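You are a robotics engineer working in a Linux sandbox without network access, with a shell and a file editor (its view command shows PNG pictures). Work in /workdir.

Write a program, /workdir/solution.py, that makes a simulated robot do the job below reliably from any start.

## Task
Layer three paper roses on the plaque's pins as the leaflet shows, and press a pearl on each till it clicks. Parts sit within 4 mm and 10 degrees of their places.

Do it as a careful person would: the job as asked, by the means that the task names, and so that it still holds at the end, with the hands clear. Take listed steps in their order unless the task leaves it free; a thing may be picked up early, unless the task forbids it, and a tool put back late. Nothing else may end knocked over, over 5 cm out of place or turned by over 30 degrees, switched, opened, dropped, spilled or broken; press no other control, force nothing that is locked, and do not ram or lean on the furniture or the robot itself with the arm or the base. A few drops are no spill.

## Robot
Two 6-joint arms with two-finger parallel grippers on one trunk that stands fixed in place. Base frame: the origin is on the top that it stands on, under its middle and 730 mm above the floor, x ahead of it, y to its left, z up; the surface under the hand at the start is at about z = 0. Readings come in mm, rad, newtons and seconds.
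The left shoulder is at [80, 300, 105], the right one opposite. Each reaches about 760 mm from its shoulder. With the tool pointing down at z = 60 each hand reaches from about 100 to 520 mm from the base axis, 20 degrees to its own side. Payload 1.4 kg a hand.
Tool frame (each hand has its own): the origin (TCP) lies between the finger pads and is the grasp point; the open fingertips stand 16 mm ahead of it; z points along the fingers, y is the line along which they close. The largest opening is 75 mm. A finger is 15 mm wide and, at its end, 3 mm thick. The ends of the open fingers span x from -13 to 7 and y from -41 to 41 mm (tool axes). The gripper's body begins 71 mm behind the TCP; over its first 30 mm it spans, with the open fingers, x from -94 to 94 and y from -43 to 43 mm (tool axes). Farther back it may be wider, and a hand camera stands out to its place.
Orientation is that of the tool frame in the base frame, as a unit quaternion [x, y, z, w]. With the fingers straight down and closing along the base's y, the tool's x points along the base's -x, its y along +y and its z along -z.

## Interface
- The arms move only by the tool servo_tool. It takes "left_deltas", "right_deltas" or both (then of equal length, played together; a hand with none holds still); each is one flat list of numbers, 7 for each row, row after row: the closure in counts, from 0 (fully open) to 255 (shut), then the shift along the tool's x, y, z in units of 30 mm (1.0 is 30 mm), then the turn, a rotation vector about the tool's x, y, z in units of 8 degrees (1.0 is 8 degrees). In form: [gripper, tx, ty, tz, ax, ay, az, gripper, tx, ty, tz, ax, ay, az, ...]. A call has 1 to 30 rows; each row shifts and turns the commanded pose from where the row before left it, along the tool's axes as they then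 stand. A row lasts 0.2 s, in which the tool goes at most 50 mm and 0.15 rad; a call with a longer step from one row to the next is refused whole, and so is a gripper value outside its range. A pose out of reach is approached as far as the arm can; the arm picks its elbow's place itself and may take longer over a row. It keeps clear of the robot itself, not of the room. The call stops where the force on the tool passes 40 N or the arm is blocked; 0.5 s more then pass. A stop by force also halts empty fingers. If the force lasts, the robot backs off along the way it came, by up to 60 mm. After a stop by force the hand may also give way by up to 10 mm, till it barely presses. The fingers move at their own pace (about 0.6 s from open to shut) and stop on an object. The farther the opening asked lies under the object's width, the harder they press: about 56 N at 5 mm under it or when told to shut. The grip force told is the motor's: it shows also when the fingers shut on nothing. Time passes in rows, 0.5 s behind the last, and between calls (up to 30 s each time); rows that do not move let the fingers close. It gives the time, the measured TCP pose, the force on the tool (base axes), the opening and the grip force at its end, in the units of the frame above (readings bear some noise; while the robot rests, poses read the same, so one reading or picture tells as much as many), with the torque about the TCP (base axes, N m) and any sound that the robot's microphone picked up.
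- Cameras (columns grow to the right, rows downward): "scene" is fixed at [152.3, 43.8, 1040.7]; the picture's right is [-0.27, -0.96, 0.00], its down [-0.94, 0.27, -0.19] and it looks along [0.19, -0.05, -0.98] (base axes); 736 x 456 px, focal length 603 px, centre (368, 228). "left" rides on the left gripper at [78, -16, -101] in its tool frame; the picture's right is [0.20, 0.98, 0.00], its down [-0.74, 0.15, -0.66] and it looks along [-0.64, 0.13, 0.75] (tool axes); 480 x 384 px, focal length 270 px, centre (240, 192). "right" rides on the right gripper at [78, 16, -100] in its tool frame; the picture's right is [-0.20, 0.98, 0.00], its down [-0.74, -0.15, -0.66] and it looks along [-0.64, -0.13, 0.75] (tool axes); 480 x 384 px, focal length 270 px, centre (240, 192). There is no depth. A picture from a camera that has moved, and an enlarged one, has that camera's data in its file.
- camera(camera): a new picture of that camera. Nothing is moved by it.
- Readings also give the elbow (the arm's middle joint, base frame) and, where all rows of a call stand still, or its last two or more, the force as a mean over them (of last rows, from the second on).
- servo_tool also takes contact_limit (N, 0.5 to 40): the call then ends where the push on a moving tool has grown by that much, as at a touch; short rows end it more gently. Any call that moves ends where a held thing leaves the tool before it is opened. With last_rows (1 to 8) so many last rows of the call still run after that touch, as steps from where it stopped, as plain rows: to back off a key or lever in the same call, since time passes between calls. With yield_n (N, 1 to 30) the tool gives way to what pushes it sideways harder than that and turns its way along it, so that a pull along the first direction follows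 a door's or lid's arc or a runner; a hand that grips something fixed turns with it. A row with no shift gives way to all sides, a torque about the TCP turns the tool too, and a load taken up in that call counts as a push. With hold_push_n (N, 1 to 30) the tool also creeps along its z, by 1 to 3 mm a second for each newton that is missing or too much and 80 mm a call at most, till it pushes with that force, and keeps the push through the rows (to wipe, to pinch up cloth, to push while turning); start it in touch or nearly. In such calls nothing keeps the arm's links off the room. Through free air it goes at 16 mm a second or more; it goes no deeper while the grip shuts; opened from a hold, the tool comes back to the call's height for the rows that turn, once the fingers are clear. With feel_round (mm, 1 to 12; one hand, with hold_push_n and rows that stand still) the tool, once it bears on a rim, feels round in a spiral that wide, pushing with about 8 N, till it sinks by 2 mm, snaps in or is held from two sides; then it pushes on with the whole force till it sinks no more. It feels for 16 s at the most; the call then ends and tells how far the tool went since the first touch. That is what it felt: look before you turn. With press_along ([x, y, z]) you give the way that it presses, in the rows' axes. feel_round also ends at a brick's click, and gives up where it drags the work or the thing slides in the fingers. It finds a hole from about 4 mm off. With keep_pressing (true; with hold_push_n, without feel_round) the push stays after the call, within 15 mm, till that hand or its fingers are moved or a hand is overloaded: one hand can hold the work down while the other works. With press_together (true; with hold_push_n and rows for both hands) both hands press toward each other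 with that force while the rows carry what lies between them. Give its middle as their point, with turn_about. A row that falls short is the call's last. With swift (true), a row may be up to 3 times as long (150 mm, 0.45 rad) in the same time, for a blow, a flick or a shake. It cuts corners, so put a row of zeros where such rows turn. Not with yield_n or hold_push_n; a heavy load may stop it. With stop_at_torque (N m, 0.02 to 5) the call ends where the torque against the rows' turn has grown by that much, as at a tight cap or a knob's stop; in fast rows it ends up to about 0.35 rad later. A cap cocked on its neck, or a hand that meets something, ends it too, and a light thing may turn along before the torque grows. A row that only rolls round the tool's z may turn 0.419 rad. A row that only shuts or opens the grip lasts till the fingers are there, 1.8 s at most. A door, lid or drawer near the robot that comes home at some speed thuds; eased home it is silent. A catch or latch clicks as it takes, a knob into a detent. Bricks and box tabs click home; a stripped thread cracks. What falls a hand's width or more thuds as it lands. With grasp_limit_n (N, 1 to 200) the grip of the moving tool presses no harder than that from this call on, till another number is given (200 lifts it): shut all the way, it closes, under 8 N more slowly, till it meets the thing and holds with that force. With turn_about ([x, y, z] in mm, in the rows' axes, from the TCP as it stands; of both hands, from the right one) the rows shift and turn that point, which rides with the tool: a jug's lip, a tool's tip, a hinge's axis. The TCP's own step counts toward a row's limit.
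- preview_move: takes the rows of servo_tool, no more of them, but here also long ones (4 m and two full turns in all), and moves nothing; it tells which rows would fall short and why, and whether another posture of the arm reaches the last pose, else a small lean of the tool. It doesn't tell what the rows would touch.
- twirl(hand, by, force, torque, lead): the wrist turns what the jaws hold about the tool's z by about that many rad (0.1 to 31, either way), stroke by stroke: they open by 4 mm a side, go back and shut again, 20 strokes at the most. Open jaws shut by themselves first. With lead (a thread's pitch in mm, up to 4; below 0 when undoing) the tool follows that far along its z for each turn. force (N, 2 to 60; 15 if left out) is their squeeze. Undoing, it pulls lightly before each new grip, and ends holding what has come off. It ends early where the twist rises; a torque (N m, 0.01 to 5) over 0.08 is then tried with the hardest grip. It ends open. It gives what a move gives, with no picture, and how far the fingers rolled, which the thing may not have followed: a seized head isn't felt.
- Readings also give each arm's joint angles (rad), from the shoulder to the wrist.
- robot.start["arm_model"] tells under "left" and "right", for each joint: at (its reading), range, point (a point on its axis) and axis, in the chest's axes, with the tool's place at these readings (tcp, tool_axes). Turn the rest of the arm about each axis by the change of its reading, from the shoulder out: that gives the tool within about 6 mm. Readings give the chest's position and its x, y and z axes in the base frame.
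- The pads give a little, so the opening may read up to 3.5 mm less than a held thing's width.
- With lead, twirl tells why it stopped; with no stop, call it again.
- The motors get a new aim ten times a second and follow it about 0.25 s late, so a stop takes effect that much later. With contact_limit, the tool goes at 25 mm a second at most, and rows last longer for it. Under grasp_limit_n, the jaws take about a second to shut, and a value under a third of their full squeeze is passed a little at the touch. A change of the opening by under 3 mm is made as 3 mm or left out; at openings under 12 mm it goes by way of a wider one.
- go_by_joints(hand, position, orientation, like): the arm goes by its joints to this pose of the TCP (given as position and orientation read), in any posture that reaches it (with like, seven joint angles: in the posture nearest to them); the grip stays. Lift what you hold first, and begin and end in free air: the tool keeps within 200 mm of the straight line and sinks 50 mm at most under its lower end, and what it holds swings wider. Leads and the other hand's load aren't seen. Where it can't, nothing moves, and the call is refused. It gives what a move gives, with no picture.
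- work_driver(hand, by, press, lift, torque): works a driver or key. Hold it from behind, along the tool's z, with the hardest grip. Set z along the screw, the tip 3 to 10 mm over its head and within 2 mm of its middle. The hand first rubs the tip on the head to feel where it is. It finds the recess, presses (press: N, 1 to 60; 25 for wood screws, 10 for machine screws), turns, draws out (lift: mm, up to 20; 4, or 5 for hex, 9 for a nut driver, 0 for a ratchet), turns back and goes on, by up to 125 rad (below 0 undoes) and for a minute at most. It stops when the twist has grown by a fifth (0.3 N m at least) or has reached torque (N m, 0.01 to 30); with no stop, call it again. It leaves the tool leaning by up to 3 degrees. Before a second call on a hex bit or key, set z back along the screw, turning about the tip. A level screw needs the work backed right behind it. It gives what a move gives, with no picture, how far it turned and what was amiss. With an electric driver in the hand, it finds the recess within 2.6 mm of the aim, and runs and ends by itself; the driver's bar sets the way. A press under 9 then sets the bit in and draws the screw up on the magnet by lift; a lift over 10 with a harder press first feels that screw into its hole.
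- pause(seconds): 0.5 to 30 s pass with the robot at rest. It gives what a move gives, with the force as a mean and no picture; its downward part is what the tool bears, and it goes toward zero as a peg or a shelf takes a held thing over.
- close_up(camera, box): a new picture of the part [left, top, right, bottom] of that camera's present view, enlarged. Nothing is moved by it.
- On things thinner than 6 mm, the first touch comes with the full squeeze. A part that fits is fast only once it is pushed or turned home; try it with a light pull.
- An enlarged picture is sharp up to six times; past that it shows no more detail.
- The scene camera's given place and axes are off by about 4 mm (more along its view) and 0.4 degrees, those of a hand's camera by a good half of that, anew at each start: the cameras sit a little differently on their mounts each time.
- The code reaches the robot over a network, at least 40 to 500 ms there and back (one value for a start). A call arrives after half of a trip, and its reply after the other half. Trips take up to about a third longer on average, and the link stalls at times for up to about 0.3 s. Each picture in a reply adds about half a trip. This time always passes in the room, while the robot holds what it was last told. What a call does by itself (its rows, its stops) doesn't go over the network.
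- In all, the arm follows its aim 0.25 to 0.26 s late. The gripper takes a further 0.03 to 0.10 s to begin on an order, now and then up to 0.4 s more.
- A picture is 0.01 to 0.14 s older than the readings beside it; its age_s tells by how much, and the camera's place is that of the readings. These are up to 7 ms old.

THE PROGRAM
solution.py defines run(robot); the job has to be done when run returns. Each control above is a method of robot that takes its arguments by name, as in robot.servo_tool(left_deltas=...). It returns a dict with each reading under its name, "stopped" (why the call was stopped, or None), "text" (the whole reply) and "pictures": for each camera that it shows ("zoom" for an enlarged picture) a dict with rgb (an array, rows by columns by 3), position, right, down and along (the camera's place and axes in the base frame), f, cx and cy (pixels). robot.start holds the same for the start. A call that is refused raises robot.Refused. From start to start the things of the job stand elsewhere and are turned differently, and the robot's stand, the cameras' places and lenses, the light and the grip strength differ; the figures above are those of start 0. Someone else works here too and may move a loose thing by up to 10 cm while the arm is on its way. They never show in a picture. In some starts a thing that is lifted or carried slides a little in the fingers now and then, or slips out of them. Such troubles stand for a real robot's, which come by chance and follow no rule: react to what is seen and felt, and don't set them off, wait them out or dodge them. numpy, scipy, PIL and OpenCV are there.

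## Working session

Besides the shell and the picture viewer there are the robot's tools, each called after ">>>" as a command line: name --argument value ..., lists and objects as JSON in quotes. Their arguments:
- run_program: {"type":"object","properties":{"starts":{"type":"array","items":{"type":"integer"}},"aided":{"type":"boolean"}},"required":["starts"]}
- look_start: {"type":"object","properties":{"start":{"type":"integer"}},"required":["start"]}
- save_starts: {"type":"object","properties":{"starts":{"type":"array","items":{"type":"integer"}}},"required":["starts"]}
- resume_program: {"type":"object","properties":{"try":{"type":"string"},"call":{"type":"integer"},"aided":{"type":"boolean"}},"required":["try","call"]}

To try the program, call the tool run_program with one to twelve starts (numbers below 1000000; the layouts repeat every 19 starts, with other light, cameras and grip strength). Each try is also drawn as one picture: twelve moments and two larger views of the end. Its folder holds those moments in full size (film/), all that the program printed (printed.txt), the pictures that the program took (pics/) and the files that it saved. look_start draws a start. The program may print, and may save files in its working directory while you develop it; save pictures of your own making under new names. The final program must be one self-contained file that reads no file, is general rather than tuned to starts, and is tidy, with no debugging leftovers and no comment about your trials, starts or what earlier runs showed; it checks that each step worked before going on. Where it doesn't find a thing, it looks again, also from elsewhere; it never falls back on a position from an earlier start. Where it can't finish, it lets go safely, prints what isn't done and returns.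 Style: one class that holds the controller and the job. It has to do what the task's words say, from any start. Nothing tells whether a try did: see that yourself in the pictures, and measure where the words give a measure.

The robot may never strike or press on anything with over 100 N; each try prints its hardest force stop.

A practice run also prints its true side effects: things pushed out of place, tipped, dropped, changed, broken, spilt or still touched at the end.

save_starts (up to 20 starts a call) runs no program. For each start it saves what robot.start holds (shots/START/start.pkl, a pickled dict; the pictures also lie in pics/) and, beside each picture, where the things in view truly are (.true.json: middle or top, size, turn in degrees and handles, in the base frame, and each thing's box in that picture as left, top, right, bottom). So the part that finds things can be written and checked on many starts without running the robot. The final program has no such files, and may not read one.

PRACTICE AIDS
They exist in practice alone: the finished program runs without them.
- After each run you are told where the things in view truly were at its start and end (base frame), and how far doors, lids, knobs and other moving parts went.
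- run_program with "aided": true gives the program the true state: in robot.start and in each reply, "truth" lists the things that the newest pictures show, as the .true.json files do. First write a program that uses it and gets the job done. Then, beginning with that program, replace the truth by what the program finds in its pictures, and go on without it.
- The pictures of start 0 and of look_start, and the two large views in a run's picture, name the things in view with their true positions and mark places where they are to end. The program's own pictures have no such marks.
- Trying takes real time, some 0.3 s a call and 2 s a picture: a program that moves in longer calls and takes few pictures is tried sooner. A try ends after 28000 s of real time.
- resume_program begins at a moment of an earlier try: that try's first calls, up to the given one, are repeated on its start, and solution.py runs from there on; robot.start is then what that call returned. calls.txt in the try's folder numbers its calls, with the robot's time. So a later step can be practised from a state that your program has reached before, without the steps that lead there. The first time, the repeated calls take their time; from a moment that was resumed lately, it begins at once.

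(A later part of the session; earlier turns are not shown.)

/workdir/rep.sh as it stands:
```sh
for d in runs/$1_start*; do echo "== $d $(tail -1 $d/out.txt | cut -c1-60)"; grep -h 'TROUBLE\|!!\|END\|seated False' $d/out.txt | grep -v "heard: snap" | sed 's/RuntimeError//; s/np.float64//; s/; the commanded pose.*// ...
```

>>> run_program --starts '[109,112,113,114,115,116,117,118,119,120,121,122]'

```text
start 109: the program ran to its end; ended at 1471 s after 891 calls; force stops 0; side effects: none; picture: runs/029_start109/film.png
truly, at the start (base frame, mm): green leaf layer middle [475.0, 285.0, 16.0], turned 126.0 degrees; green leaf layer middle [267.0, -322.0, 16.0], turned 94.0 degrees; green leaf layer middle [455.0, -190.0, 16.0], turned 164.0 degrees; large pink petal layer middle [343.0, -278.0, 16.0], turned 102.0 degrees; large yellow petal layer middle [184.0, 257.0, 7.0], turned 113.0 degrees; large teal petal layer middle [477.0, 174.0, 16.0], turned 2.0 degrees; medium pink petal layer middle [347.0, 172.0, 16.0], turned 71.0 degrees; medium yellow petal layer middle [269.0, -215.0, 16.0], turned -74.0 degrees; medium teal petal layer middle [256.0, 269.0, 16.0], turned -113.0 degrees; small pink petal layer middle [502.0, -4.0, 16.0], turned 31.0 degrees; small yellow petal layer middle [526.0, -99.0, 16.0], turned 123.0 degrees; small teal petal layer middle [377.0, -220.0, 16.0], turned -142.0 degrees; pearl cap middle [551.0, 180.0, 7.0], turned -16.0 degrees; pearl cap middle [501.0, 123.0, 16.0], turned 88.0 degrees; pearl cap middle [519.0, -197.0, 16.0], turned 135.0 degrees; wooden heart middle [499.0, -460.0, 9.0], turned -75.0 degrees
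truly, at the end (base frame, mm): green leaf layer middle [342.0, 73.0, 30.0], turned 86.0 degrees; green leaf layer middle [341.0, -72.0, 30.0], turned 141.0 degrees; green leaf layer middle [353.0, 0.0, 30.0], turned -162.0 degrees; large pink petal layer middle [341.0, 73.0, 36.0], turned 155.0 degrees; large yellow petal layer middle [354.0, 1.0, 36.0], turned 68.0 degrees; large teal petal layer middle [341.0, -71.0, 36.0], turned -32.0 degrees; medium pink petal layer middle [341.0, 73.0, 41.0], turned 61.0 degrees; medium yellow petal layer middle [354.0, 0.0, 41.0], turned -51.0 degrees; medium teal petal layer middle [341.0, -71.0, 41.0], turned -127.0 degrees; small pink petal layer middle [341.0, 73.0, 47.0], turned -74.0 degrees; small yellow petal layer middle [354.0, 1.0, 47.0], turned 114.0 degrees; small teal petal layer middle [341.0, -72.0, 47.0], turned -114.0 degrees; pearl cap middle [354.0, 0.0, 55.0], turned -110.0 degrees; pearl cap middle [342.0, 72.0, 55.0], turned 10.0 degrees; pearl cap middle [342.0, -72.0, 55.0], turned 11.0 degrees; teal t-shirt middle [338.0, -500.0, 33.0], its own corners (two of the hem, then the upper outer ends) [[259.0, -447.0, 2.0], [434.0, -427.0, 5.0], [405.0, -495.0, 1.0], [316.0, -503.0, 1.0]], the middle of its top edge [402.0, -517.0, 2.0], 18% lying open
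The pink rose is done.
The yellow rose is done.
The teal rose is done.

start 112: the program ran to its end; ended at 1233 s after 944 calls; force stops 0; side effects: none; picture: runs/029_start112/film.png
truly, at the start (base frame, mm): green leaf layer middle [297.0, 240.0, 16.0], turned 175.0 degrees; green leaf layer middle [346.0, -318.0, 16.0], turned -167.0 degrees; green leaf layer middle [455.0, -240.0, 16.0], turned 164.0 degrees; large pink petal layer middle [462.0, -352.0, 16.0], turned 9.0 degrees; large yellow petal layer middle [373.0, 293.0, 16.0], turned -164.0 degrees; large teal petal layer middle [461.0, 122.0, 16.0], turned 131.0 degrees; medium pink petal layer middle [528.0, -14.0, 16.0], turned -94.0 degrees; medium yellow petal layer middle [210.0, -131.0, 11.0], turned -29.0 degrees; medium teal petal layer middle [202.0, 88.0, 7.0], turned 32.0 degrees; small pink petal layer middle [455.0, -88.0, 16.0], turned 164.0 degrees; small yellow petal layer middle [537.0, 61.0, 16.0], turned -167.0 degrees; small teal petal layer middle [360.0, -235.0, 16.0], turned -136.0 degrees; pearl cap middle [451.0, -45.0, 16.0], turned -40.0 degrees; pearl cap middle [553.0, -194.0, 7.0], turned 13.0 degrees; pearl cap middle [523.0, -68.0, 16.0], turned -65.0 degrees; wooden heart middle [499.0, -510.0, 9.0], turned -75.0 degrees
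truly, at the end (base frame, mm): green leaf layer middle [342.0, 22.0, 30.0], turned 141.0 degrees; green leaf layer middle [353.0, -50.0, 30.0], turned -127.0 degrees; green leaf layer middle [341.0, -122.0, 30.0], turned -173.0 degrees; large pink petal layer middle [341.0, 22.0, 36.0], turned 68.0 degrees; large yellow petal layer middle [354.0, -50.0, 36.0], turned 143.0 degrees; large teal petal layer middle [342.0, -122.0, 36.0], turned 94.0 degrees; medium pink petal layer middle [341.0, 22.0, 41.0], turned -112.0 degrees; medium yellow petal layer middle [353.0, -50.0, 41.0], turned 13.0 degrees; medium teal petal layer middle [341.0, -122.0, 41.0], turned 65.0 degrees; small pink petal layer middle [341.0, 22.0, 47.0], turned -119.0 degrees; small yellow petal layer middle [353.0, -50.0, 47.0], turned -174.0 degrees; small teal petal layer middle [341.0, -122.0, 47.0], turned -113.0 degrees; pearl cap middle [342.0, 22.0, 55.0], turned -23.0 degrees; pearl cap middle [354.0, -50.0, 55.0], turned -109.0 degrees; pearl cap middle [342.0, -122.0, 55.0], turned 176.0 degrees; teal t-shirt middle [338.0, -550.0, 33.0], its own corners (two of the hem, then the upper outer ends) [[259.0, -497.0, 2.0], [434.0, -477.0, 5.0], [405.0, -545.0, 1.0], [316.0, -553.0, 1.0]], the middle of its top edge [402.0, -567.0, 2.0], 18% lying open
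The pink rose is done.
The yellow rose is done.
The teal rose is done.

start 113: the program ran to its end; ended at 1184 s after 925 calls; force stops 0; side effects: none; picture: runs/029_start113/film.png
truly, at the start (base frame, mm): green leaf layer middle [441.0, 389.0, 12.0], turned -169.0 degrees; green leaf layer middle [201.0, -94.0, 8.0], turned -69.0 degrees; green leaf layer middle [476.0, -133.0, 16.0], turned 80.0 degrees; large pink petal layer middle [446.0, -262.0, 16.0], turned 86.0 degrees; large yellow petal layer middle [212.0, 330.0, 12.0], turned -108.0 degrees; large teal petal layer middle [496.0, 223.0, 16.0], turned -36.0 degrees; medium pink petal layer middle [374.0, 228.0, 16.0], turned 109.0 degrees; medium yellow petal layer middle [210.0, 70.0, 9.0], turned 69.0 degrees; medium teal petal layer middle [234.0, 159.0, 16.0], turned 43.0 degrees; small pink petal layer middle [526.0, 159.0, 16.0], turned -178.0 degrees; small yellow petal layer middle [482.0, 119.0, 16.0], turned -49.0 degrees; small teal petal layer middle [497.0, -207.0, 16.0], turned -41.0 degrees; pearl cap middle [503.0, 12.0, 16.0], turned 104.0 degrees; pearl cap middle [425.0, 145.0, 16.0], turned 78.0 degrees; pearl cap middle [555.0, -20.0, 9.0], turned -5.0 degrees; wooden heart middle [499.0, -460.0, 9.0], turned -75.0 degrees
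truly, at the end (base frame, mm): green leaf layer middle [342.0, -72.0, 30.0], turned 45.0 degrees; green leaf layer middle [341.0, 72.0, 30.0], turned -105.0 degrees; green leaf layer middle [353.0, 0.0, 30.0], turned 105.0 degrees; large pink petal layer middle [341.0, 72.0, 36.0], turned 130.0 degrees; large yellow petal layer middle [353.0, 0.0, 36.0], turned -74.0 degrees; large teal petal layer middle [342.0, -71.0, 36.0], turned -79.0 degrees; medium pink petal layer middle [342.0, 73.0, 41.0], turned 82.0 degrees; medium yellow petal layer middle [353.0, -1.0, 41.0], turned 111.0 degrees; medium teal petal layer middle [342.0, -72.0, 41.0], turned -108.0 degrees; small pink petal layer middle [342.0, 72.0, 47.0], turned 43.0 degrees; small yellow petal layer middle [354.0, 0.0, 47.0], turned -163.0 degrees; small teal petal layer middle [341.0, -72.0, 47.0], turned -64.0 degrees; pearl cap middle [342.0, -72.0, 55.0], turned 15.0 degrees; pearl cap middle [342.0, 72.0, 55.0], turned 23.0 degrees; pearl cap middle [354.0, 0.0, 55.0], turned 36.0 degrees; teal t-shirt middle [338.0, -500.0, 33.0], its own corners (two of the hem, then the upper outer ends) [[259.0, -447.0, 2.0], [434.0, -427.0, 5.0], [405.0, -495.0, 1.0], [316.0, -503.0, 1.0]], the middle of its top edge [402.0, -517.0, 2.0], 18% lying open
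The pink rose is done.
The yellow rose is done.
The teal rose is done.

start 114: the program ran to its end; ended at 1352 s after 920 calls; force stops 0; side effects: none; picture: runs/029_start114/film.png
truly, at the start (base frame, mm): green leaf layer middle [537.0, 308.0, 16.0], turned 82.0 degrees; green leaf layer middle [245.0, -120.0, 16.0], turned -76.0 degrees; green leaf layer middle [509.0, -179.0, 16.0], turned 47.0 degrees; large pink petal layer middle [297.0, -294.0, 16.0], turned -161.0 degrees; large yellow petal layer middle [202.0, 199.0, 8.0], turned -14.0 degrees; large teal petal layer middle [348.0, 222.0, 16.0], turned -129.0 degrees; medium pink petal layer middle [532.0, 214.0, 16.0], turned -20.0 degrees; medium yellow petal layer middle [213.0, 92.0, 12.0], turned -54.0 degrees; medium teal petal layer middle [358.0, 305.0, 16.0], turned 12.0 degrees; small pink petal layer middle [497.0, -79.0, 16.0], turned -170.0 degrees; small yellow petal layer middle [443.0, 249.0, 16.0], turned 72.0 degrees; small teal petal layer middle [393.0, -162.0, 16.0], turned 145.0 degrees; pearl cap middle [449.0, 158.0, 16.0], turned -16.0 degrees; pearl cap middle [347.0, -123.0, 16.0], turned 122.0 degrees; pearl cap middle [423.0, 104.0, 16.0], turned 19.0 degrees; teal t-shirt middle [338.0, -450.0, 33.0], its own corners (two of the hem, then the upper outer ends) [[259.0, -397.0, 2.0], [434.0, -377.0, 5.0], [405.0, -445.0, 1.0], [316.0, -453.0, 1.0]], the middle of its top edge [402.0, -467.0, 2.0], 18% lying open
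truly, at the end (base frame, mm): green leaf layer middle [353.0, 50.0, 30.0], turned 52.0 degrees; green leaf layer middle [341.0, 123.0, 30.0], turned -38.0 degrees; green leaf layer middle [341.0, -22.0, 30.0], turned 82.0 degrees; large pink petal layer middle [341.0, 122.0, 36.0], turned -105.0 degrees; large yellow petal layer middle [353.0, 51.0, 36.0], turned -50.0 degrees; large teal petal layer middle [341.0, -22.0, 36.0], turned -168.0 degrees; medium pink petal layer middle [341.0, 122.0, 41.0], turned -153.0 degrees; medium yellow petal layer middle [353.0, 51.0, 41.0], turned -94.0 degrees; medium teal petal layer middle [341.0, -22.0, 41.0], turned -36.0 degrees; small pink petal layer middle [341.0, 122.0, 47.0], turned -156.0 degrees; small yellow petal layer middle [353.0, 50.0, 47.0], turned 41.0 degrees; small teal petal layer middle [342.0, -22.0, 47.0], turned 170.0 degrees; pearl cap middle [354.0, 50.0, 55.0], turned -45.0 degrees; pearl cap middle [342.0, -22.0, 55.0], turned 30.0 degrees; pearl cap middle [342.0, 122.0, 55.0], turned 35.0 degrees; teal t-shirt middle [338.0, -450.0, 33.0], its own corners (two of the hem, then the upper outer ends) [[259.0, -397.0, 2.0], [434.0, -377.0, 5.0], [405.0, -445.0, 1.0], [316.0, -453.0, 1.0]], the middle of its top edge [402.0, -467.0, 2.0], 18% lying open
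The pink rose is done.
The yellow rose is done.
The teal rose is done.

start 115: the program ran to its end; ended at 1617 s after 956 calls; force stops 0; side effects: none; picture: runs/029_start115/film.png
truly, at the start (base frame, mm): green leaf layer middle [368.0, 359.0, 16.0], turned -119.0 degrees; green leaf layer middle [345.0, -266.0, 16.0], turned -155.0 degrees; green leaf layer middle [448.0, -128.0, 16.0], turned 40.0 degrees; large pink petal layer middle [432.0, -352.0, 16.0], turned -45.0 degrees; large yellow petal layer middle [161.0, 187.0, 7.0], turned -149.0 degrees; large teal petal layer middle [513.0, 218.0, 16.0], turned 14.0 degrees; medium pink petal layer middle [396.0, 225.0, 16.0], turned -66.0 degrees; medium yellow petal layer middle [171.0, -81.0, 7.0], turned 40.0 degrees; medium teal petal layer middle [281.0, 332.0, 16.0], turned 92.0 degrees; small pink petal layer middle [523.0, -65.0, 16.0], turned 138.0 degrees; small yellow petal layer middle [515.0, -143.0, 16.0], turned 176.0 degrees; small teal petal layer middle [348.0, -164.0, 16.0], turned 15.0 degrees; pearl cap middle [512.0, 66.0, 16.0], turned 37.0 degrees; pearl cap middle [505.0, -13.0, 16.0], turned -173.0 degrees; pearl cap middle [422.0, 11.0, 16.0], turned -72.0 degrees; wooden heart middle [499.0, -460.0, 9.0], turned -75.0 degrees
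truly, at the end (base frame, mm): green leaf layer middle [342.0, 72.0, 30.0], turned -167.0 degrees; green leaf layer middle [353.0, 0.0, 30.0], turned -118.0 degrees; green leaf layer middle [341.0, -72.0, 30.0], turned 52.0 degrees; large pink petal layer middle [341.0, 72.0, 36.0], turned 19.0 degrees; large yellow petal layer middle [353.0, 0.0, 36.0], turned 166.0 degrees; large teal petal layer middle [341.0, -72.0, 36.0], turned -29.0 degrees; medium pink petal layer middle [342.0, 72.0, 41.0], turned -96.0 degrees; medium yellow petal layer middle [353.0, 0.0, 41.0], turned 17.0 degrees; medium teal petal layer middle [341.0, -72.0, 41.0], turned 30.0 degrees; small pink petal layer middle [342.0, 72.0, 47.0], turned 174.0 degrees; small yellow petal layer middle [353.0, 0.0, 47.0], turned -66.0 degrees; small teal petal layer middle [341.0, -72.0, 47.0], turned 30.0 degrees; pearl cap middle [341.0, -72.0, 55.0], turned -34.0 degrees; pearl cap middle [354.0, 0.0, 55.0], turned 23.0 degrees; pearl cap middle [342.0, 72.0, 55.0], turned -16.0 degrees; teal t-shirt middle [338.0, -500.0, 33.0], its own corners (two of the hem, then the upper outer ends) [[259.0, -447.0, 2.0], [434.0, -427.0, 5.0], [405.0, -495.0, 1.0], [316.0, -503.0, 1.0]], the middle of its top edge [402.0, -517.0, 2.0], 18% lying open
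The pink rose is done.
The yellow rose is done.
The teal rose is done.

start 116: the program ran to its end; ended at 1218 s after 965 calls; force stops 0; side effects: none; picture: runs/029_start116/film.png
truly, at the start (base frame, mm): green leaf layer middle [356.0, 396.0, 16.0], turned 73.0 degrees; green leaf layer middle [489.0, -238.0, 16.0], turned -65.0 degrees; green leaf layer middle [432.0, -145.0, 16.0], turned -134.0 degrees; large pink petal layer middle [226.0, -63.0, 16.0], turned 15.0 degrees; large yellow petal layer middle [211.0, 215.0, 11.0], turned 60.0 degrees; large teal petal layer middle [501.0, 252.0, 16.0], turned 25.0 degrees; medium pink petal layer middle [411.0, 256.0, 16.0], turned -76.0 degrees; medium yellow petal layer middle [353.0, -212.0, 16.0], turned 21.0 degrees; medium teal petal layer middle [233.0, 348.0, 16.0], turned -8.0 degrees; small pink petal layer middle [481.0, -72.0, 16.0], turned -174.0 degrees; small yellow petal layer middle [448.0, 115.0, 16.0], turned -64.0 degrees; small teal petal layer middle [410.0, 197.0, 16.0], turned -173.0 degrees; pearl cap middle [535.0, 80.0, 16.0], turned 65.0 degrees; pearl cap middle [521.0, -30.0, 16.0], turned -163.0 degrees; pearl cap middle [534.0, 116.0, 16.0], turned 150.0 degrees; teal t-shirt middle [338.0, -450.0, 33.0], its own corners (two of the hem, then the upper outer ends) [[259.0, -397.0, 2.0], [434.0, -377.0, 5.0], [405.0, -445.0, 1.0], [316.0, -453.0, 1.0]], the middle of its top edge [402.0, -467.0, 2.0], 18% lying open
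truly, at the end (base frame, mm): green leaf layer middle [342.0, 122.0, 30.0], turned 21.0 degrees; green leaf layer middle [342.0, -22.0, 30.0], turned 9.0 degrees; green leaf layer middle [353.0, 50.0, 30.0], turned -105.0 degrees; large pink petal layer middle [341.0, 123.0, 36.0], turned 43.0 degrees; large yellow petal layer middle [353.0, 51.0, 36.0], turned 6.0 degrees; large teal petal layer middle [342.0, -22.0, 36.0], turned -14.0 degrees; medium pink petal layer middle [342.0, 122.0, 41.0], turned -97.0 degrees; medium yellow petal layer middle [353.0, 51.0, 41.0], turned 47.0 degrees; medium teal petal layer middle [341.0, -22.0, 41.0], turned -37.0 degrees; small pink petal layer middle [342.0, 123.0, 47.0], turned -131.0 degrees; small yellow petal layer middle [354.0, 51.0, 47.0], turned -73.0 degrees; small teal petal layer middle [342.0, -22.0, 47.0], turned 160.0 degrees; pearl cap middle [354.0, 50.0, 55.0], turned -21.0 degrees; pearl cap middle [342.0, -22.0, 55.0], turned -61.0 degrees; pearl cap middle [342.0, 122.0, 55.0], turned 31.0 degrees; teal t-shirt middle [338.0, -450.0, 33.0], its own corners (two of the hem, then the upper outer ends) [[259.0, -397.0, 2.0], [434.0, -377.0, 5.0], [405.0, -445.0, 1.0], [316.0, -453.0, 1.0]], the middle of its top edge [402.0, -467.0, 2.0], 18% lying open
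The pink rose is done.
The yellow rose is done.
The teal rose is done.

start 117: the program ran to its end; ended at 1187 s after 787 calls; force stops 0; side effects: none; picture: runs/029_start117/film.png
truly, at the start (base frame, mm): green leaf layer middle [385.0, 417.0, 16.0], turned 58.0 degrees; green leaf layer middle [249.0, -139.0, 16.0], turned -9.0 degrees; green leaf layer middle [477.0, -101.0, 16.0], turned 174.0 degrees; large pink petal layer middle [472.0, -265.0, 16.0], turned 85.0 degrees; large yellow petal layer middle [495.0, 352.0, 16.0], turned 36.0 degrees; large teal petal layer middle [449.0, 265.0, 16.0], turned -18.0 degrees; medium pink petal layer middle [520.0, 234.0, 16.0], turned 19.0 degrees; medium yellow petal layer middle [233.0, 69.0, 16.0], turned 75.0 degrees; medium teal petal layer middle [254.0, 372.0, 16.0], turned 176.0 degrees; small pink petal layer middle [420.0, 162.0, 16.0], turned 7.0 degrees; small yellow petal layer middle [511.0, 97.0, 16.0], turned 67.0 degrees; small teal petal layer middle [355.0, -173.0, 16.0], turned 30.0 degrees; pearl cap middle [351.0, 267.0, 16.0], turned -114.0 degrees; pearl cap middle [433.0, 108.0, 16.0], turned 151.0 degrees; pearl cap middle [534.0, 40.0, 16.0], turned -106.0 degrees; teal t-shirt middle [338.0, -450.0, 33.0], its own corners (two of the hem, then the upper outer ends) [[259.0, -397.0, 2.0], [434.0, -377.0, 5.0], [405.0, -445.0, 1.0], [316.0, -453.0, 1.0]], the middle of its top edge [402.0, -467.0, 2.0], 18% lying open
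truly, at the end (base frame, mm): green leaf layer middle [341.0, 122.0, 30.0], turned 4.0 degrees; green leaf layer middle [353.0, 50.0, 30.0], turned 1.0 degrees; green leaf layer middle [341.0, -22.0, 30.0], turned -171.0 degrees; large pink petal layer middle [342.0, 122.0, 36.0], turned 141.0 degrees; large yellow petal layer middle [353.0, 51.0, 36.0], turned -43.0 degrees; large teal petal layer middle [342.0, -22.0, 36.0], turned -59.0 degrees; medium pink petal layer middle [341.0, 122.0, 41.0], turned -15.0 degrees; medium yellow petal layer middle [353.0, 51.0, 41.0], turned 92.0 degrees; medium teal petal layer middle [341.0, -21.0, 41.0], turned 85.0 degrees; small pink petal layer middle [341.0, 122.0, 47.0], turned -7.0 degrees; small yellow petal layer middle [353.0, 51.0, 47.0], turned -77.0 degrees; small teal petal layer middle [341.0, -22.0, 47.0], turned 55.0 degrees; pearl cap middle [342.0, 122.0, 55.0], turned 162.0 degrees; pearl cap middle [354.0, 50.0, 55.0], turned 22.0 degrees; pearl cap middle [342.0, -22.0, 55.0], turned -118.0 degrees; teal t-shirt middle [338.0, -450.0, 33.0], its own corners (two of the hem, then the upper outer ends) [[259.0, -397.0, 2.0], [434.0, -377.0, 5.0], [405.0, -445.0, 1.0], [316.0, -453.0, 1.0]], the middle of its top edge [402.0, -467.0, 2.0], 18% lying open
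The pink rose is done.
The yellow rose is done.
The teal rose is done.

start 118: the program ran to its end; ended at 1568 s after 893 calls; force stops 0; side effects: none; picture: runs/029_start118/film.png
truly, at the start (base frame, mm): green leaf layer middle [487.0, 318.0, 16.0], turned -103.0 degrees; green leaf layer middle [320.0, -349.0, 16.0], turned -112.0 degrees; green leaf layer middle [455.0, -190.0, 16.0], turned 164.0 degrees; large pink petal layer middle [367.0, -255.0, 16.0], turned 22.0 degrees; large yellow petal layer middle [199.0, 197.0, 8.0], turned 34.0 degrees; large teal petal layer middle [521.0, 85.0, 16.0], turned -90.0 degrees; medium pink petal layer middle [414.0, 189.0, 16.0], turned 56.0 degrees; medium yellow petal layer middle [408.0, -367.0, 16.0], turned 177.0 degrees; medium teal petal layer middle [279.0, 239.0, 16.0], turned 26.0 degrees; small pink petal layer middle [476.0, -39.0, 16.0], turned 167.0 degrees; small yellow petal layer middle [434.0, 36.0, 16.0], turned 5.0 degrees; small teal petal layer middle [521.0, -82.0, 16.0], turned 24.0 degrees; pearl cap middle [441.0, 100.0, 16.0], turned -67.0 degrees; pearl cap middle [383.0, -143.0, 16.0], turned -14.0 degrees; pearl cap middle [363.0, -183.0, 16.0], turned -117.0 degrees; wooden heart middle [499.0, -460.0, 9.0], turned -75.0 degrees
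truly, at the end (base frame, mm): green leaf layer middle [341.0, 72.0, 30.0], turned -142.0 degrees; green leaf layer middle [341.0, -72.0, 30.0], turned -63.0 degrees; green leaf layer middle [353.0, 0.0, 30.0], turned -169.0 degrees; large pink petal layer middle [341.0, 72.0, 36.0], turned 64.0 degrees; large yellow petal layer middle [354.0, 0.0, 36.0], turned -13.0 degrees; large teal petal layer middle [341.0, -71.0, 36.0], turned -111.0 degrees; medium pink petal layer middle [341.0, 73.0, 41.0], turned 36.0 degrees; medium yellow petal layer middle [353.0, 0.0, 41.0], turned -127.0 degrees; medium teal petal layer middle [341.0, -72.0, 41.0], turned 2.0 degrees; small pink petal layer middle [341.0, 72.0, 47.0], turned -177.0 degrees; small yellow petal layer middle [354.0, 0.0, 47.0], turned -72.0 degrees; small teal petal layer middle [341.0, -72.0, 47.0], turned 30.0 degrees; pearl cap middle [342.0, 72.0, 55.0], turned -14.0 degrees; pearl cap middle [354.0, 0.0, 55.0], turned -22.0 degrees; pearl cap middle [342.0, -72.0, 55.0], turned -142.0 degrees; teal t-shirt middle [338.0, -500.0, 33.0], its own corners (two of the hem, then the upper outer ends) [[259.0, -447.0, 2.0], [434.0, -427.0, 5.0], [405.0, -495.0, 1.0], [316.0, -503.0, 1.0]], the middle of its top edge [402.0, -517.0, 2.0], 18% lying open
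The pink rose is done.
The yellow rose is done.
The teal rose is done.

start 119: the program ran to its end; ended at 1573 s after 928 calls; force stops 0; side effects: none; picture: runs/029_start119/film.png
truly, at the start (base frame, mm): green leaf layer middle [496.0, 268.0, 16.0], turned 167.0 degrees; green leaf layer middle [456.0, -245.0, 16.0], turned 175.0 degrees; green leaf layer middle [446.0, -164.0, 16.0], turned 177.0 degrees; large pink petal layer middle [450.0, -321.0, 16.0], turned 86.0 degrees; large yellow petal layer middle [256.0, 343.0, 16.0], turned -176.0 degrees; large teal petal layer middle [460.0, 195.0, 16.0], turned -176.0 degrees; medium pink petal layer middle [530.0, 96.0, 16.0], turned -81.0 degrees; medium yellow petal layer middle [303.0, -369.0, 16.0], turned -167.0 degrees; medium teal petal layer middle [211.0, 262.0, 11.0], turned 138.0 degrees; small pink petal layer middle [491.0, -35.0, 16.0], turned -139.0 degrees; small yellow petal layer middle [464.0, 57.0, 16.0], turned -75.0 degrees; small teal petal layer middle [524.0, -139.0, 16.0], turned -109.0 degrees; pearl cap middle [440.0, -49.0, 16.0], turned 149.0 degrees; pearl cap middle [389.0, -180.0, 16.0], turned 15.0 degrees; pearl cap middle [368.0, 190.0, 16.0], turned -133.0 degrees; wooden heart middle [499.0, -460.0, 9.0], turned -75.0 degrees
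truly, at the end (base frame, mm): green leaf layer middle [341.0, 72.0, 30.0], turned 97.0 degrees; green leaf layer middle [341.0, -72.0, 30.0], turned -156.0 degrees; green leaf layer middle [353.0, 0.0, 30.0], turned -158.0 degrees; large pink petal layer middle [341.0, 72.0, 36.0], turned 139.0 degrees; large yellow petal layer middle [353.0, 1.0, 36.0], turned 138.0 degrees; large teal petal layer middle [342.0, -72.0, 36.0], turned 139.0 degrees; medium pink petal layer middle [341.0, 72.0, 41.0], turned -109.0 degrees; medium yellow petal layer middle [353.0, 0.0, 41.0], turned -111.0 degrees; medium teal petal layer middle [341.0, -72.0, 41.0], turned 170.0 degrees; small pink petal layer middle [341.0, 72.0, 47.0], turned -126.0 degrees; small yellow petal layer middle [353.0, 0.0, 47.0], turned -2.0 degrees; small teal petal layer middle [341.0, -72.0, 47.0], turned -85.0 degrees; pearl cap middle [342.0, -72.0, 55.0], turned -30.0 degrees; pearl cap middle [354.0, 0.0, 55.0], turned 147.0 degrees; pearl cap middle [342.0, 72.0, 55.0], turned 125.0 degrees; teal t-shirt middle [338.0, -500.0, 33.0], its own corners (two of the hem, then the upper outer ends) [[259.0, -447.0, 2.0], [434.0, -427.0, 5.0], [405.0, -495.0, 1.0], [316.0, -503.0, 1.0]], the middle of its top edge [402.0, -517.0, 2.0], 18% lying open
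The pink rose is done.
The yellow rose is done.
The teal rose is done.

start 120: the program ran to its end; ended at 2014 s after 1195 calls; force stops 0; side effects: none; picture: runs/029_start120/film.png
truly, at the start (base frame, mm): green leaf layer middle [177.0, 464.0, 16.0], turned 110.0 degrees; green leaf layer middle [180.0, -213.0, 16.0], turned 51.0 degrees; green leaf layer middle [408.0, -89.0, 16.0], turned -46.0 degrees; large pink petal layer middle [338.0, -258.0, 16.0], turned -139.0 degrees; large yellow petal layer middle [266.0, 470.0, 16.0], turned 14.0 degrees; large teal petal layer middle [414.0, 120.0, 16.0], turned 113.0 degrees; medium pink petal layer middle [256.0, 315.0, 16.0], turned 133.0 degrees; medium yellow petal layer middle [420.0, -177.0, 16.0], turned 67.0 degrees; medium teal petal layer middle [354.0, 380.0, 16.0], turned -128.0 degrees; small pink petal layer middle [423.0, 184.0, 16.0], turned -111.0 degrees; small yellow petal layer middle [330.0, 227.0, 16.0], turned 4.0 degrees; small teal petal layer middle [289.0, -131.0, 16.0], turned 167.0 degrees; pearl cap middle [414.0, -5.0, 16.0], turned 140.0 degrees; pearl cap middle [331.0, -61.0, 16.0], turned 139.0 degrees; pearl cap middle [426.0, 277.0, 16.0], turned 73.0 degrees; wooden heart middle [399.0, -360.0, 9.0], turned -75.0 degrees
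truly, at the end (base frame, mm): green leaf layer middle [242.0, 173.0, 30.0], turned 13.0 degrees; green leaf layer middle [241.0, 28.0, 30.0], turned 120.0 degrees; green leaf layer middle [254.0, 100.0, 30.0], turned -23.0 degrees; large pink petal layer middle [242.0, 172.0, 36.0], turned -80.0 degrees; large yellow petal layer middle [254.0, 101.0, 36.0], turned -74.0 degrees; large teal petal layer middle [241.0, 29.0, 36.0], turned 125.0 degrees; medium pink petal layer middle [241.0, 173.0, 41.0], turned 65.0 degrees; medium yellow petal layer middle [254.0, 100.0, 41.0], turned 110.0 degrees; medium teal petal layer middle [242.0, 29.0, 41.0], turned 154.0 degrees; small pink petal layer middle [241.0, 173.0, 47.0], turned -70.0 degrees; small yellow petal layer middle [253.0, 101.0, 47.0], turned -18.0 degrees; small teal petal layer middle [242.0, 28.0, 47.0], turned -155.0 degrees; pearl cap middle [242.0, 28.0, 55.0], turned 136.0 degrees; pearl cap middle [254.0, 100.0, 55.0], turned 33.0 degrees; pearl cap middle [242.0, 172.0, 55.0], turned -19.0 degrees; teal t-shirt middle [238.0, -400.0, 33.0], its own corners (two of the hem, then the upper outer ends) [[159.0, -347.0, 2.0], [334.0, -327.0, 5.0], [305.0, -395.0, 1.0], [216.0, -403.0, 1.0]], the middle of its top edge [302.0, -417.0, 2.0], 18% lying open
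The pink rose is done.
The yellow rose is done.
The teal rose is done.

start 121: the program ran to its end; ended at 1435 s after 957 calls; force stops 0; side effects: none; picture: runs/029_start121/film.png
truly, at the start (base frame, mm): green leaf layer middle [485.0, 291.0, 16.0], turned -38.0 degrees; green leaf layer middle [271.0, -306.0, 16.0], turned 16.0 degrees; green leaf layer middle [438.0, -210.0, 16.0], turned 88.0 degrees; large pink petal layer middle [284.0, -402.0, 16.0], turned -146.0 degrees; large yellow petal layer middle [286.0, 171.0, 16.0], turned -109.0 degrees; large teal petal layer middle [481.0, 3.0, 16.0], turned -58.0 degrees; medium pink petal layer middle [494.0, 77.0, 16.0], turned 126.0 degrees; medium yellow petal layer middle [212.0, 55.0, 11.0], turned 92.0 degrees; medium teal petal layer middle [364.0, 215.0, 16.0], turned -54.0 degrees; small pink petal layer middle [517.0, -199.0, 16.0], turned -136.0 degrees; small yellow petal layer middle [502.0, -279.0, 16.0], turned 77.0 degrees; small teal petal layer middle [383.0, -280.0, 16.0], turned 98.0 degrees; pearl cap middle [522.0, 133.0, 16.0], turned -101.0 degrees; pearl cap middle [517.0, -114.0, 16.0], turned 62.0 degrees; pearl cap middle [526.0, 170.0, 16.0], turned 127.0 degrees; wooden heart middle [499.0, -510.0, 9.0], turned -75.0 degrees
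truly, at the end (base frame, mm): green leaf layer middle [341.0, 22.0, 30.0], turned -80.0 degrees; green leaf layer middle [353.0, -50.0, 30.0], turned 56.0 degrees; green leaf layer middle [341.0, -122.0, 30.0], turned 110.0 degrees; large pink petal layer middle [341.0, 22.0, 36.0], turned -77.0 degrees; large yellow petal layer middle [353.0, -50.0, 36.0], turned -127.0 degrees; large teal petal layer middle [341.0, -122.0, 36.0], turned -64.0 degrees; medium pink petal layer middle [342.0, 22.0, 41.0], turned 111.0 degrees; medium yellow petal layer middle [353.0, -50.0, 41.0], turned 88.0 degrees; medium teal petal layer middle [341.0, -122.0, 41.0], turned -88.0 degrees; small pink petal layer middle [341.0, 22.0, 47.0], turned 2.0 degrees; small yellow petal layer middle [354.0, -50.0, 47.0], turned 166.0 degrees; small teal petal layer middle [341.0, -122.0, 47.0], turned 130.0 degrees; pearl cap middle [342.0, -122.0, 55.0], turned -127.0 degrees; pearl cap middle [354.0, -50.0, 55.0], turned 0.0 degrees; pearl cap middle [342.0, 22.0, 55.0], turned 48.0 degrees; teal t-shirt middle [338.0, -550.0, 33.0], its own corners (two of the hem, then the upper outer ends) [[259.0, -497.0, 2.0], [434.0, -477.0, 5.0], [405.0, -545.0, 1.0], [316.0, -553.0, 1.0]], the middle of its top edge [402.0, -567.0, 2.0], 18% lying open
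The pink rose is done.
The yellow rose is done.
The teal rose is done.

start 122: the program ran to its end; ended at 1164 s after 901 calls; force stops 0; side effects: none; picture: runs/029_start122/film.png
truly, at the start (base frame, mm): green leaf layer middle [190.0, 430.0, 7.0], turned 72.0 degrees; green leaf layer middle [282.0, -221.0, 16.0], turned 89.0 degrees; green leaf layer middle [455.0, -90.0, 16.0], turned 164.0 degrees; large pink petal layer middle [495.0, -229.0, 16.0], turned 82.0 degrees; large yellow petal layer middle [257.0, 281.0, 16.0], turned 124.0 degrees; large teal petal layer middle [420.0, 329.0, 16.0], turned 7.0 degrees; medium pink petal layer middle [525.0, 320.0, 16.0], turned -61.0 degrees; medium yellow petal layer middle [347.0, -258.0, 16.0], turned -169.0 degrees; medium teal petal layer middle [326.0, 490.0, 9.0], turned -104.0 degrees; small pink petal layer middle [526.0, -116.0, 16.0], turned -141.0 degrees; small yellow petal layer middle [420.0, 168.0, 16.0], turned 80.0 degrees; small teal petal layer middle [470.0, 106.0, 16.0], turned 103.0 degrees; pearl cap middle [459.0, 225.0, 16.0], turned -40.0 degrees; pearl cap middle [526.0, 247.0, 16.0], turned -29.0 degrees; pearl cap middle [431.0, 25.0, 16.0], turned 92.0 degrees; teal t-shirt middle [338.0, -400.0, 33.0], its own corners (two of the hem, then the upper outer ends) [[259.0, -347.0, 2.0], [434.0, -327.0, 5.0], [405.0, -395.0, 1.0], [316.0, -403.0, 1.0]], the middle of its top edge [402.0, -417.0, 2.0], 18% lying open
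truly, at the end (base frame, mm): green leaf layer middle [341.0, 173.0, 30.0], turned 27.0 degrees; green leaf layer middle [341.0, 28.0, 30.0], turned 119.0 degrees; green leaf layer middle [353.0, 100.0, 30.0], turned -172.0 degrees; large pink petal layer middle [341.0, 173.0, 36.0], turned -176.0 degrees; large yellow petal layer middle [353.0, 100.0, 36.0], turned 98.0 degrees; large teal petal layer middle [341.0, 29.0, 36.0], turned -38.0 degrees; medium pink petal layer middle [342.0, 173.0, 41.0], turned -136.0 degrees; medium yellow petal layer middle [353.0, 100.0, 41.0], turned -102.0 degrees; medium teal petal layer middle [342.0, 28.0, 41.0], turned 120.0 degrees; small pink petal layer middle [341.0, 172.0, 47.0], turned -77.0 degrees; small yellow petal layer middle [353.0, 101.0, 47.0], turned 67.0 degrees; small teal petal layer middle [342.0, 29.0, 47.0], turned 10.0 degrees; pearl cap middle [342.0, 172.0, 55.0], turned -10.0 degrees; pearl cap middle [342.0, 28.0, 55.0], turned -24.0 degrees; pearl cap middle [354.0, 100.0, 55.0], turned 22.0 degrees; teal t-shirt middle [338.0, -400.0, 33.0], its own corners (two of the hem, then the upper outer ends) [[259.0, -347.0, 2.0], [434.0, -327.0, 5.0], [405.0, -395.0, 1.0], [316.0, -403.0, 1.0]], the middle of its top edge [402.0, -417.0, 2.0], 18% lying open
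The pink rose is done.
The yellow rose is done.
The teal rose is done.
```

```bash
cd /workdir; sh rep.sh 029 170 10
```

```text
== runs/029_start109 [891  1471] done [5, 5, 5] cpu 104.4
[463   720] TROUBLE ('the fingers have missed it') ['grip', 'grip']
== runs/029_start112 [944  1232] done [5, 5, 5] cpu 95.28
== runs/029_start113 [925  1184] done [5, 5, 5] cpu 96.63
== runs/029_start114 [920  1352] done [5, 5, 5] cpu 89.81
== runs/029_start115 [956  1617] done [5, 5, 5] cpu 105.57
[  1     3]    !! servo_tool None ['head pan, tilt: [-0.106, 1.073]']
[  3     7]    !! servo_tool None ['head pan, tilt: [-0.106, 1.073]']
[  5    11]    !! servo_tool None ['head pan, tilt: [-0.106, 1.073]']
[  7    14]    !! servo_tool None ['head pan, tilt: [-0.106, 1.073]']
[  9    19]    !! servo_tool None ['head pan, tilt: [-0.106, 1.073]']
[ 11    22]    !! servo_tool None ['head pan, tilt: [-0.106, 1.073]']
[ 13    26]    !! servo_tool None ['head pan, tilt: [-0.106, 1.073]']
[ 14    27]    !! go_by_joints None ['head pan, tilt: [-0.106, 1.073]']
[ 15    30]    !! servo_tool None ['head pan, tilt: [-0.106, 1.073]']
[ 17    34]    !! servo_tool None ['head pan, tilt: [-0.106, 1.073]']
== runs/029_start116 [965  1218] done [5, 5, 5] cpu 96.89
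== runs/029_start117 [787  1187] done [5, 5, 5] cpu 81.4
== runs/029_start118 [893  1568] done [5, 5, 5] cpu 87.53
[157   299] TROUBLE ('it has slid in the fingers') ['thread']
[171   326]   seated False (0.25, (3.0842275622467787)) 0.0
== runs/029_start119 [928  1573] done [5, 5, 5] cpu 95.99
== runs/029_start120 [1195  2013] done [5, 5, 5] cpu 115.94
== runs/029_start121 [957  1435] done [5, 5, 5] cpu 105.75
[449   662] TROUBLE ('the fingers have missed it') ['grip', 'grip']
== runs/029_start122 [901  1164] done [5, 5, 5] cpu 97.29
```

```bash
cd /workdir; awk -F'[][ ]+' '$2>=445 && $2<=500' runs/029_start109/out.txt | cut -c1-200; echo; awk -F'[][ ]+' '$2>=430 && $2<=490' runs/029_start121/out.txt | cut -c1-200; echo; grep -E "plan|=====|inspect|lined" runs/029_start120/out.txt | cut -c1-190 | tail -60; grep -v "head pan" runs/029_start115/out.txt | grep -E "TROUBLE|!!"
```

```text
[448   691]   sunk 8 calls 0.4 r 461.93
[450   691]   check [ 0.01 -0.01] base-pin [ 0.29 -0.18 -5.17] axis [ 0.78 -1.26] open 34.8
[455   698]   seated True (0.0, np.float64(3.040200759759481)) 
[455   698] ===== small 0
[455   698] plan small pink [491.5 -13.5  16. ] tilt 0 az 180 n1 q[0.99 0.99 0.   0.  ] | left head -40 (bear -35 r 529) lean 28 end 28 crowd 0.0 2.9s
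[459   708]   inspect True small pink [492.2 -14.3  16. ] tilt 0 az -180 n2 q[1.   0.98 0.   0.  ]
[461   716]   grip opening 0.0 tipz 15.46 moved [-0.12  0.02 -0.1 ]
[463   720] TROUBLE RuntimeError('the fingers have missed it') ['grip', 'grip']
[469   728]    found small pink [457.5  43.4  16. ] tilt 0 az 180 n1 q[1.   0.99 0.   0.  ] 
[469   728] plan small pink [457.5  43.4  16. ] tilt 0 az 180 n1 q[1.   0.99 0.   0.  ] | left head 70 (bear -32 r 469) lean 0 end None crowd 0.0 0.5s
[473   740]   inspect True small pink [457.5  43.4  16. ] tilt 0 az -180 n2 q[1.   0.99 0.   0.  ]
[497   772]   centred 19 calls; aim [ 0.5   0.08 20.  ] at [ 0.69  0.41 21.05] moved [0.07 0.15] clarity 3.18
[498   776]   grip opening 24.0 tipz 14.07 moved [-0.54  0.64  0.2 ]
[500   776]   hold [ 0.48 -0.25 20.53] rise 0.75 push -0.56 clarity 3.11

[431   621]   check [-0.23  0.52] base-pin [-0.93  0.8  -7.74] axis [ 1.55 -1.49] open 35.5
[436   627]   seated True (2.0, np.float64(6.670374390922115)) 
[436   627] ===== medium 1
[436   627] plan medium yellow [222.1  55.8  11.7] tilt 42 az -171 n1 q[0.99 0.97 0.   0.  ] | right head 10 (bear 66 r 388) lean 32 end -8 crowd 0.1 2.2s
[443   647]   inspect True medium yellow [222.4  56.8  11.1] tilt 49 az -167 n2 q[1.   0.95 0.   0.  ]
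[447   658]   grip opening 10.5 tipz 10.59 moved [0.43 0.36 1.08]
[449   662] TROUBLE RuntimeError('the fingers have missed it') ['grip', 'grip']
[458   682]    found medium yellow [206.7  53.6   7. ] tilt 0 az 180 n1 q[0.97 0.97 0.   0.  ] 
[458   682] plan medium yellow [206.7  53.6   7. ] tilt 0 az 180 n1 q[0.97 0.97 0.   0.  ] | right head 20 (bear 68 r 380) lean 0 end None crowd 0.0 0.4s
[466   702]   inspect True medium yellow [206.6  53.6   7. ] tilt 0 az -0 n2 q[0.99 0.97 0.   0.  ]
[478   717]   centred 8 calls; aim [ 0.5  -0.18 20.  ] at [ 0.38 -0.06 18.57] moved [0.45 0.21] clarity 2.93
[479   721]   grip opening 35.5 tipz 2.57 moved [-0.3   0.34  0.17]
[481   721]   hold [ 0.48 -0.01 18.51] rise 0.13 push 0.27 clarity 2.91
[484   727]   check [-0.05 -0.07] base-pin [-0.32 -0.78  9.83] axis [0.11 0.11] open 35.5
[489   733]   lined 3 calls [0.37 0.67 5.26] plaque [339.94 -49.84  -0.08]

[659  1010] plan small yellow [320.1 237.1  16. ] tilt 0 az 0 n1 q[1.   0.99 0.01 0.  ] | left head -20 (bear -16 r 262) lean 0 end None crowd 0.0 0.4s
[663  1017]   inspect True small yellow [320.  237.2  16. ] tilt 0 az 0 n2 q[0.99 0.99 0.   0.  ]
[675  1035]   lined 3 calls [ 0.64 -0.92  6.38] plaque [219.92 110.07   0.12]
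[688  1051] ===== small 2
[688  1051] plan small teal [ 279.7 -121.6   16. ] tilt 0 az 0 n1 q[1.   0.98 0.   0.  ] | right head 30 (bear 35 r 292) lean 0 end None crowd 0.0 0.3s
[696  1069]   inspect False small teal [ 279.8 -117.4   18.8] tilt 61 az 46 n1 q[1. 0. 0. 0.]
[696  1069] plan small teal [ 309.4 -186.2   16. ] tilt 0 az 0 n1 q[0.99 0.98 0.   0.  ] | right head 20 (bear 21 r 287) lean 0 end None crowd 0.0 0.3s
[700  1078]   inspect True small teal [ 309.4 -186.3   16. ] tilt 0 az 0 n2 q[1.   0.98 0.   0.  ]
[715  1101]   lined 5 calls [0.52 0.51 5.89] plaque [219.98 110.59   0.01]
[729  1118] ===== pearl 0
[729  1118] plan pearl white [416.  288.7  15.9] tilt 90 az -108 n1 q[0.98 0.93 0.   0.88] | left head 70 (bear -3 r 349) lean 40 end -40 crowd 0.0 0.6s
[736  1137]   inspect True pearl white [419.4 287.9  15.9] tilt 90 az -106 n1 q[0.99 0.36 0.   0.85]
[749  1165] plan pearl white [320.4 295.3  16. ] tilt 0 az 0 n1 q[0.97 0.83 0.   0.9 ] | left head -0 (bear -3 r 253) lean 0 end None crowd 0.0 0.3s
[753  1175]   inspect True pearl white [320.4 295.2  16. ] tilt 0 az -180 n1 q[0.98 0.89 0.   0.88]
[770  1199]   lined 3 calls [ 1.6  -0.75  6.57] plaque [219.93 110.23   0.01]
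[796  1232]   lined 9 calls [ 0.48 -0.25 17.3 ] plaque [219.94 110.3    0.01]
[801  1240] ===== pearl 1
[801  1240] plan pearl white [319.3 -49.6  15.8] tilt 90 az -41 n1 q[1.   0.95 0.   0.9 ] | right head 140 (bear 41 r 367) lean 36 end -40 crowd 0.0 0.9s
[808  1260]   inspect True pearl white [317.6 -51.2  15.8] tilt 90 az -41 n1 q[0.93 0.37 0.   0.82]
[820  1289] plan pearl white [146.7 -55.5  16. ] tilt 0 az 0 n1 q[0.99 0.87 0.   0.9 ] | left head -80 (bear -78 r 372) lean 0 end None crowd 0.0 0.3s
[827  1310]   inspect True pearl white [146.7 -55.6  16. ] tilt 0 az 0 n1 q[0.98 0.97 0.   0.91]
[845  1336]   lined 7 calls [ 0.37 -0.91  5.18] plaque [219.86 110.15   0.14]
[862  1359]   lined 3 calls [ 0.44  0.13 14.96] plaque [219.81 110.19   0.12]
[869  1370] ===== pearl 2
[869  1370] plan pearl white [402.3   6.4  15.8] tilt 90 az -41 n1 q[0.99 0.94 0.   0.93] | right head 50 (bear 39 r 467) lean 16 end 16 crowd 0.0 1.9s
[877  1392]   inspect True pearl white [400.5   4.5  15.9] tilt 90 az -39 n1 q[0.99 0.72 0.   0.9 ]
[892  1423] plan pearl white [147.6 -56.9  16. ] tilt 90 az 26 n1 q[0.95 0.73 0.   0.82] | right head 30 (bear 65 r 255) lean 0 end 0 crowd 0.0 1.5s
[896  1435]   inspect True pearl white [147.2 -56.6  16. ] tilt 90 az 19 n1 q[0.98 0.92 0.   0.88]
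[907  1457] plan pearl white [143.  -56.6  16. ] tilt 90 az 68 n1 q[0.99 0.96 0.   0.9 ] | right head 70 (bear 66 r 253) lean 0 end 0 crowd 0.0 1.6s
[911  1466]   inspect True pearl white [143.  -56.5  16. ] tilt 90 az 69 n1 q[1.   0.96 0.   0.89]
[923  1487] plan pearl white [145.1 -54.8  16. ] tilt 90 az 66 n1 q[1.   0.95 0.   0.9 ] | right head 70 (bear 66 r 256) lean 0 end 0 crowd 0.0 1.4s
[927  1496]   inspect True pearl white [145.1 -54.8  16. ] tilt 90 az 65 n1 q[1.   0.95 0.   0.9 ]
[939  1517] plan pearl white [145.  -55.4  16. ] tilt 90 az 69 n1 q[1.   0.96 0.   0.89] | right head 70 (bear 66 r 255) lean 0 end 0 crowd 0.0 1.5s
[943  1526]   inspect True pearl white [144.9 -55.4  16. ] tilt 90 az 70 n1 q[1.   0.96 0.   0.89]
[955  1548] plan pearl white [144.1 -55.7  16. ] tilt 90 az 67 n1 q[1.   0.96 0.   0.91] | right head 60 (bear 66 r 255) lean 16 end 16 crowd 0.0 0.7s
[959  1558]   inspect True pearl white [144.1 -55.5  16. ] tilt 90 az 68 n1 q[0.99 0.97 0.   0.89]
[972  1581] plan pearl white [144.  -52.4  16. ] tilt 90 az 66 n1 q[1.   0.95 0.   0.9 ] | right head 60 (bear 67 r 258) lean 8 end 8 crowd 0.0 0.5s
[976  1588]   inspect True pearl white [144.2 -52.2  16. ] tilt 90 az 67 n1 q[1.   0.96 0.   0.88]
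[988  1610] plan pearl white [145.  -54.9  16. ] tilt 90 az 68 n1 q[1.   0.96 0.   0.89] | right head 70 (bear 66 r 256) lean 32 end 32 crowd 0.0 0.6s
[992  1620]   inspect True pearl white [144.7 -55.4  16. ] tilt 90 az 69 n1 q[0.93 0.9  0.   0.89]
[1005  1643] plan pearl white [143.5 -56.3  16. ] tilt 90 az 67 n1 q[0.97 0.94 0.   0.88] | right head 70 (bear 66 r 254) lean 12 end 12 crowd 0.0 0.4s
[1009  1653]   inspect True pearl white [143.5 -56.2  16. ] tilt 90 az 67 n1 q[0.97 0.96 0.   0.88]
[1021  1674] plan pearl white [145.  -55.9  16. ] tilt 90 az 67 n1 q[0.98 0.95 0.   0.89] | right head 70 (bear 66 r 255) lean 36 end 36 crowd 0.0 0.3s
[1025  1683]   inspect True pearl white [144.6 -56.3  16. ] tilt 90 az 65 n1 q[0.92 0.89 0.   0.88]
[1040  1710] plan pearl white [143.3 -58.2  16. ] tilt 90 az 67 n1 q[0.97 0.93 0.   0.89] | right head 80 (bear 66 r 252) lean 40 end 40 crowd 0.0 0.7s
[1044  1720]   inspect True pearl white [143.3 -58.3  16. ] tilt 90 az 69 n1 q[0.92 0.9  0.   0.84]
[1062  1754] plan pearl white [169.8 -58.5  16. ] tilt 90 az 64 n1 q[0.95 0.91 0.   0.9 ] | right head 70 (bear 61 r 263) lean 12 end 12 crowd 0.0 0.3s
[1066  1764]   inspect True pearl white [169.9 -58.2  16. ] tilt 90 az 64 n1 q[0.99 0.94 0.   0.89]
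[1084  1797] plan pearl white [145.6 -59.4  16. ] tilt 90 az 67 n1 q[0.99 0.96 0.   0.9 ] | left head -110 (bear -78 r 375) lean 0 end 0 crowd 0.0 0.4s
[1092  1820]   inspect True pearl white [145.6 -59.1  16. ] tilt 90 az 68 n1 q[0.99 0.98 0.   0.9 ]
[1104  1846] plan pearl white [345.1 169.6  15.9] tilt 90 az 151 n1 q[0.99 0.94 0.   0.91] | left head -30 (bear -26 r 310) lean 4 end 4 crowd 0.0 0.3s
[1108  1854]   inspect True pearl white [345.2 169.7  15.9] tilt 90 az 151 n1 q[0.99 0.96 0.   0.89]
[1119  1873] plan pearl white [345.2 169.8  15.9] tilt 90 az 150 n1 q[0.99 0.94 0.   0.9 ] | left head -30 (bear -26 r 310) lean 12 end 12 crowd 0.0 0.3s
[1123  1880]   inspect True pearl white [345.2 170.   15.9] tilt 90 az 154 n1 q[0.99 0.96 0.   0.91]
[1133  1898] plan pearl white [344.  170.8  15.9] tilt 90 az 150 n1 q[0.98 0.95 0.   0.89] | left head 60 (bear -26 r 308) lean 12 end 12 crowd 0.0 0.4s
[1137  1910]   inspect True pearl white [343.8 170.4  15.9] tilt 90 az 151 n1 q[1.  0.8 0.  0.9]
[1149  1935] plan pearl white [345.  174.4  16. ] tilt 0 az -180 n1 q[0.98 0.84 0.   0.88] | left head 70 (bear -26 r 308) lean 4 end None crowd 0.0 0.3s
[1153  1945]   inspect True pearl white [344.9 174.2  16. ] tilt 0 az 180 n1 q[0.99 0.64 0.   0.86]
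[1166  1967]   lined 3 calls [ 0.81 -0.68  3.55] plaque [219.61 110.42   0.18]
[1184  1991]   lined 3 calls [ 0.03  0.13 16.08] plaque [219.6  110.45   0.17]
```

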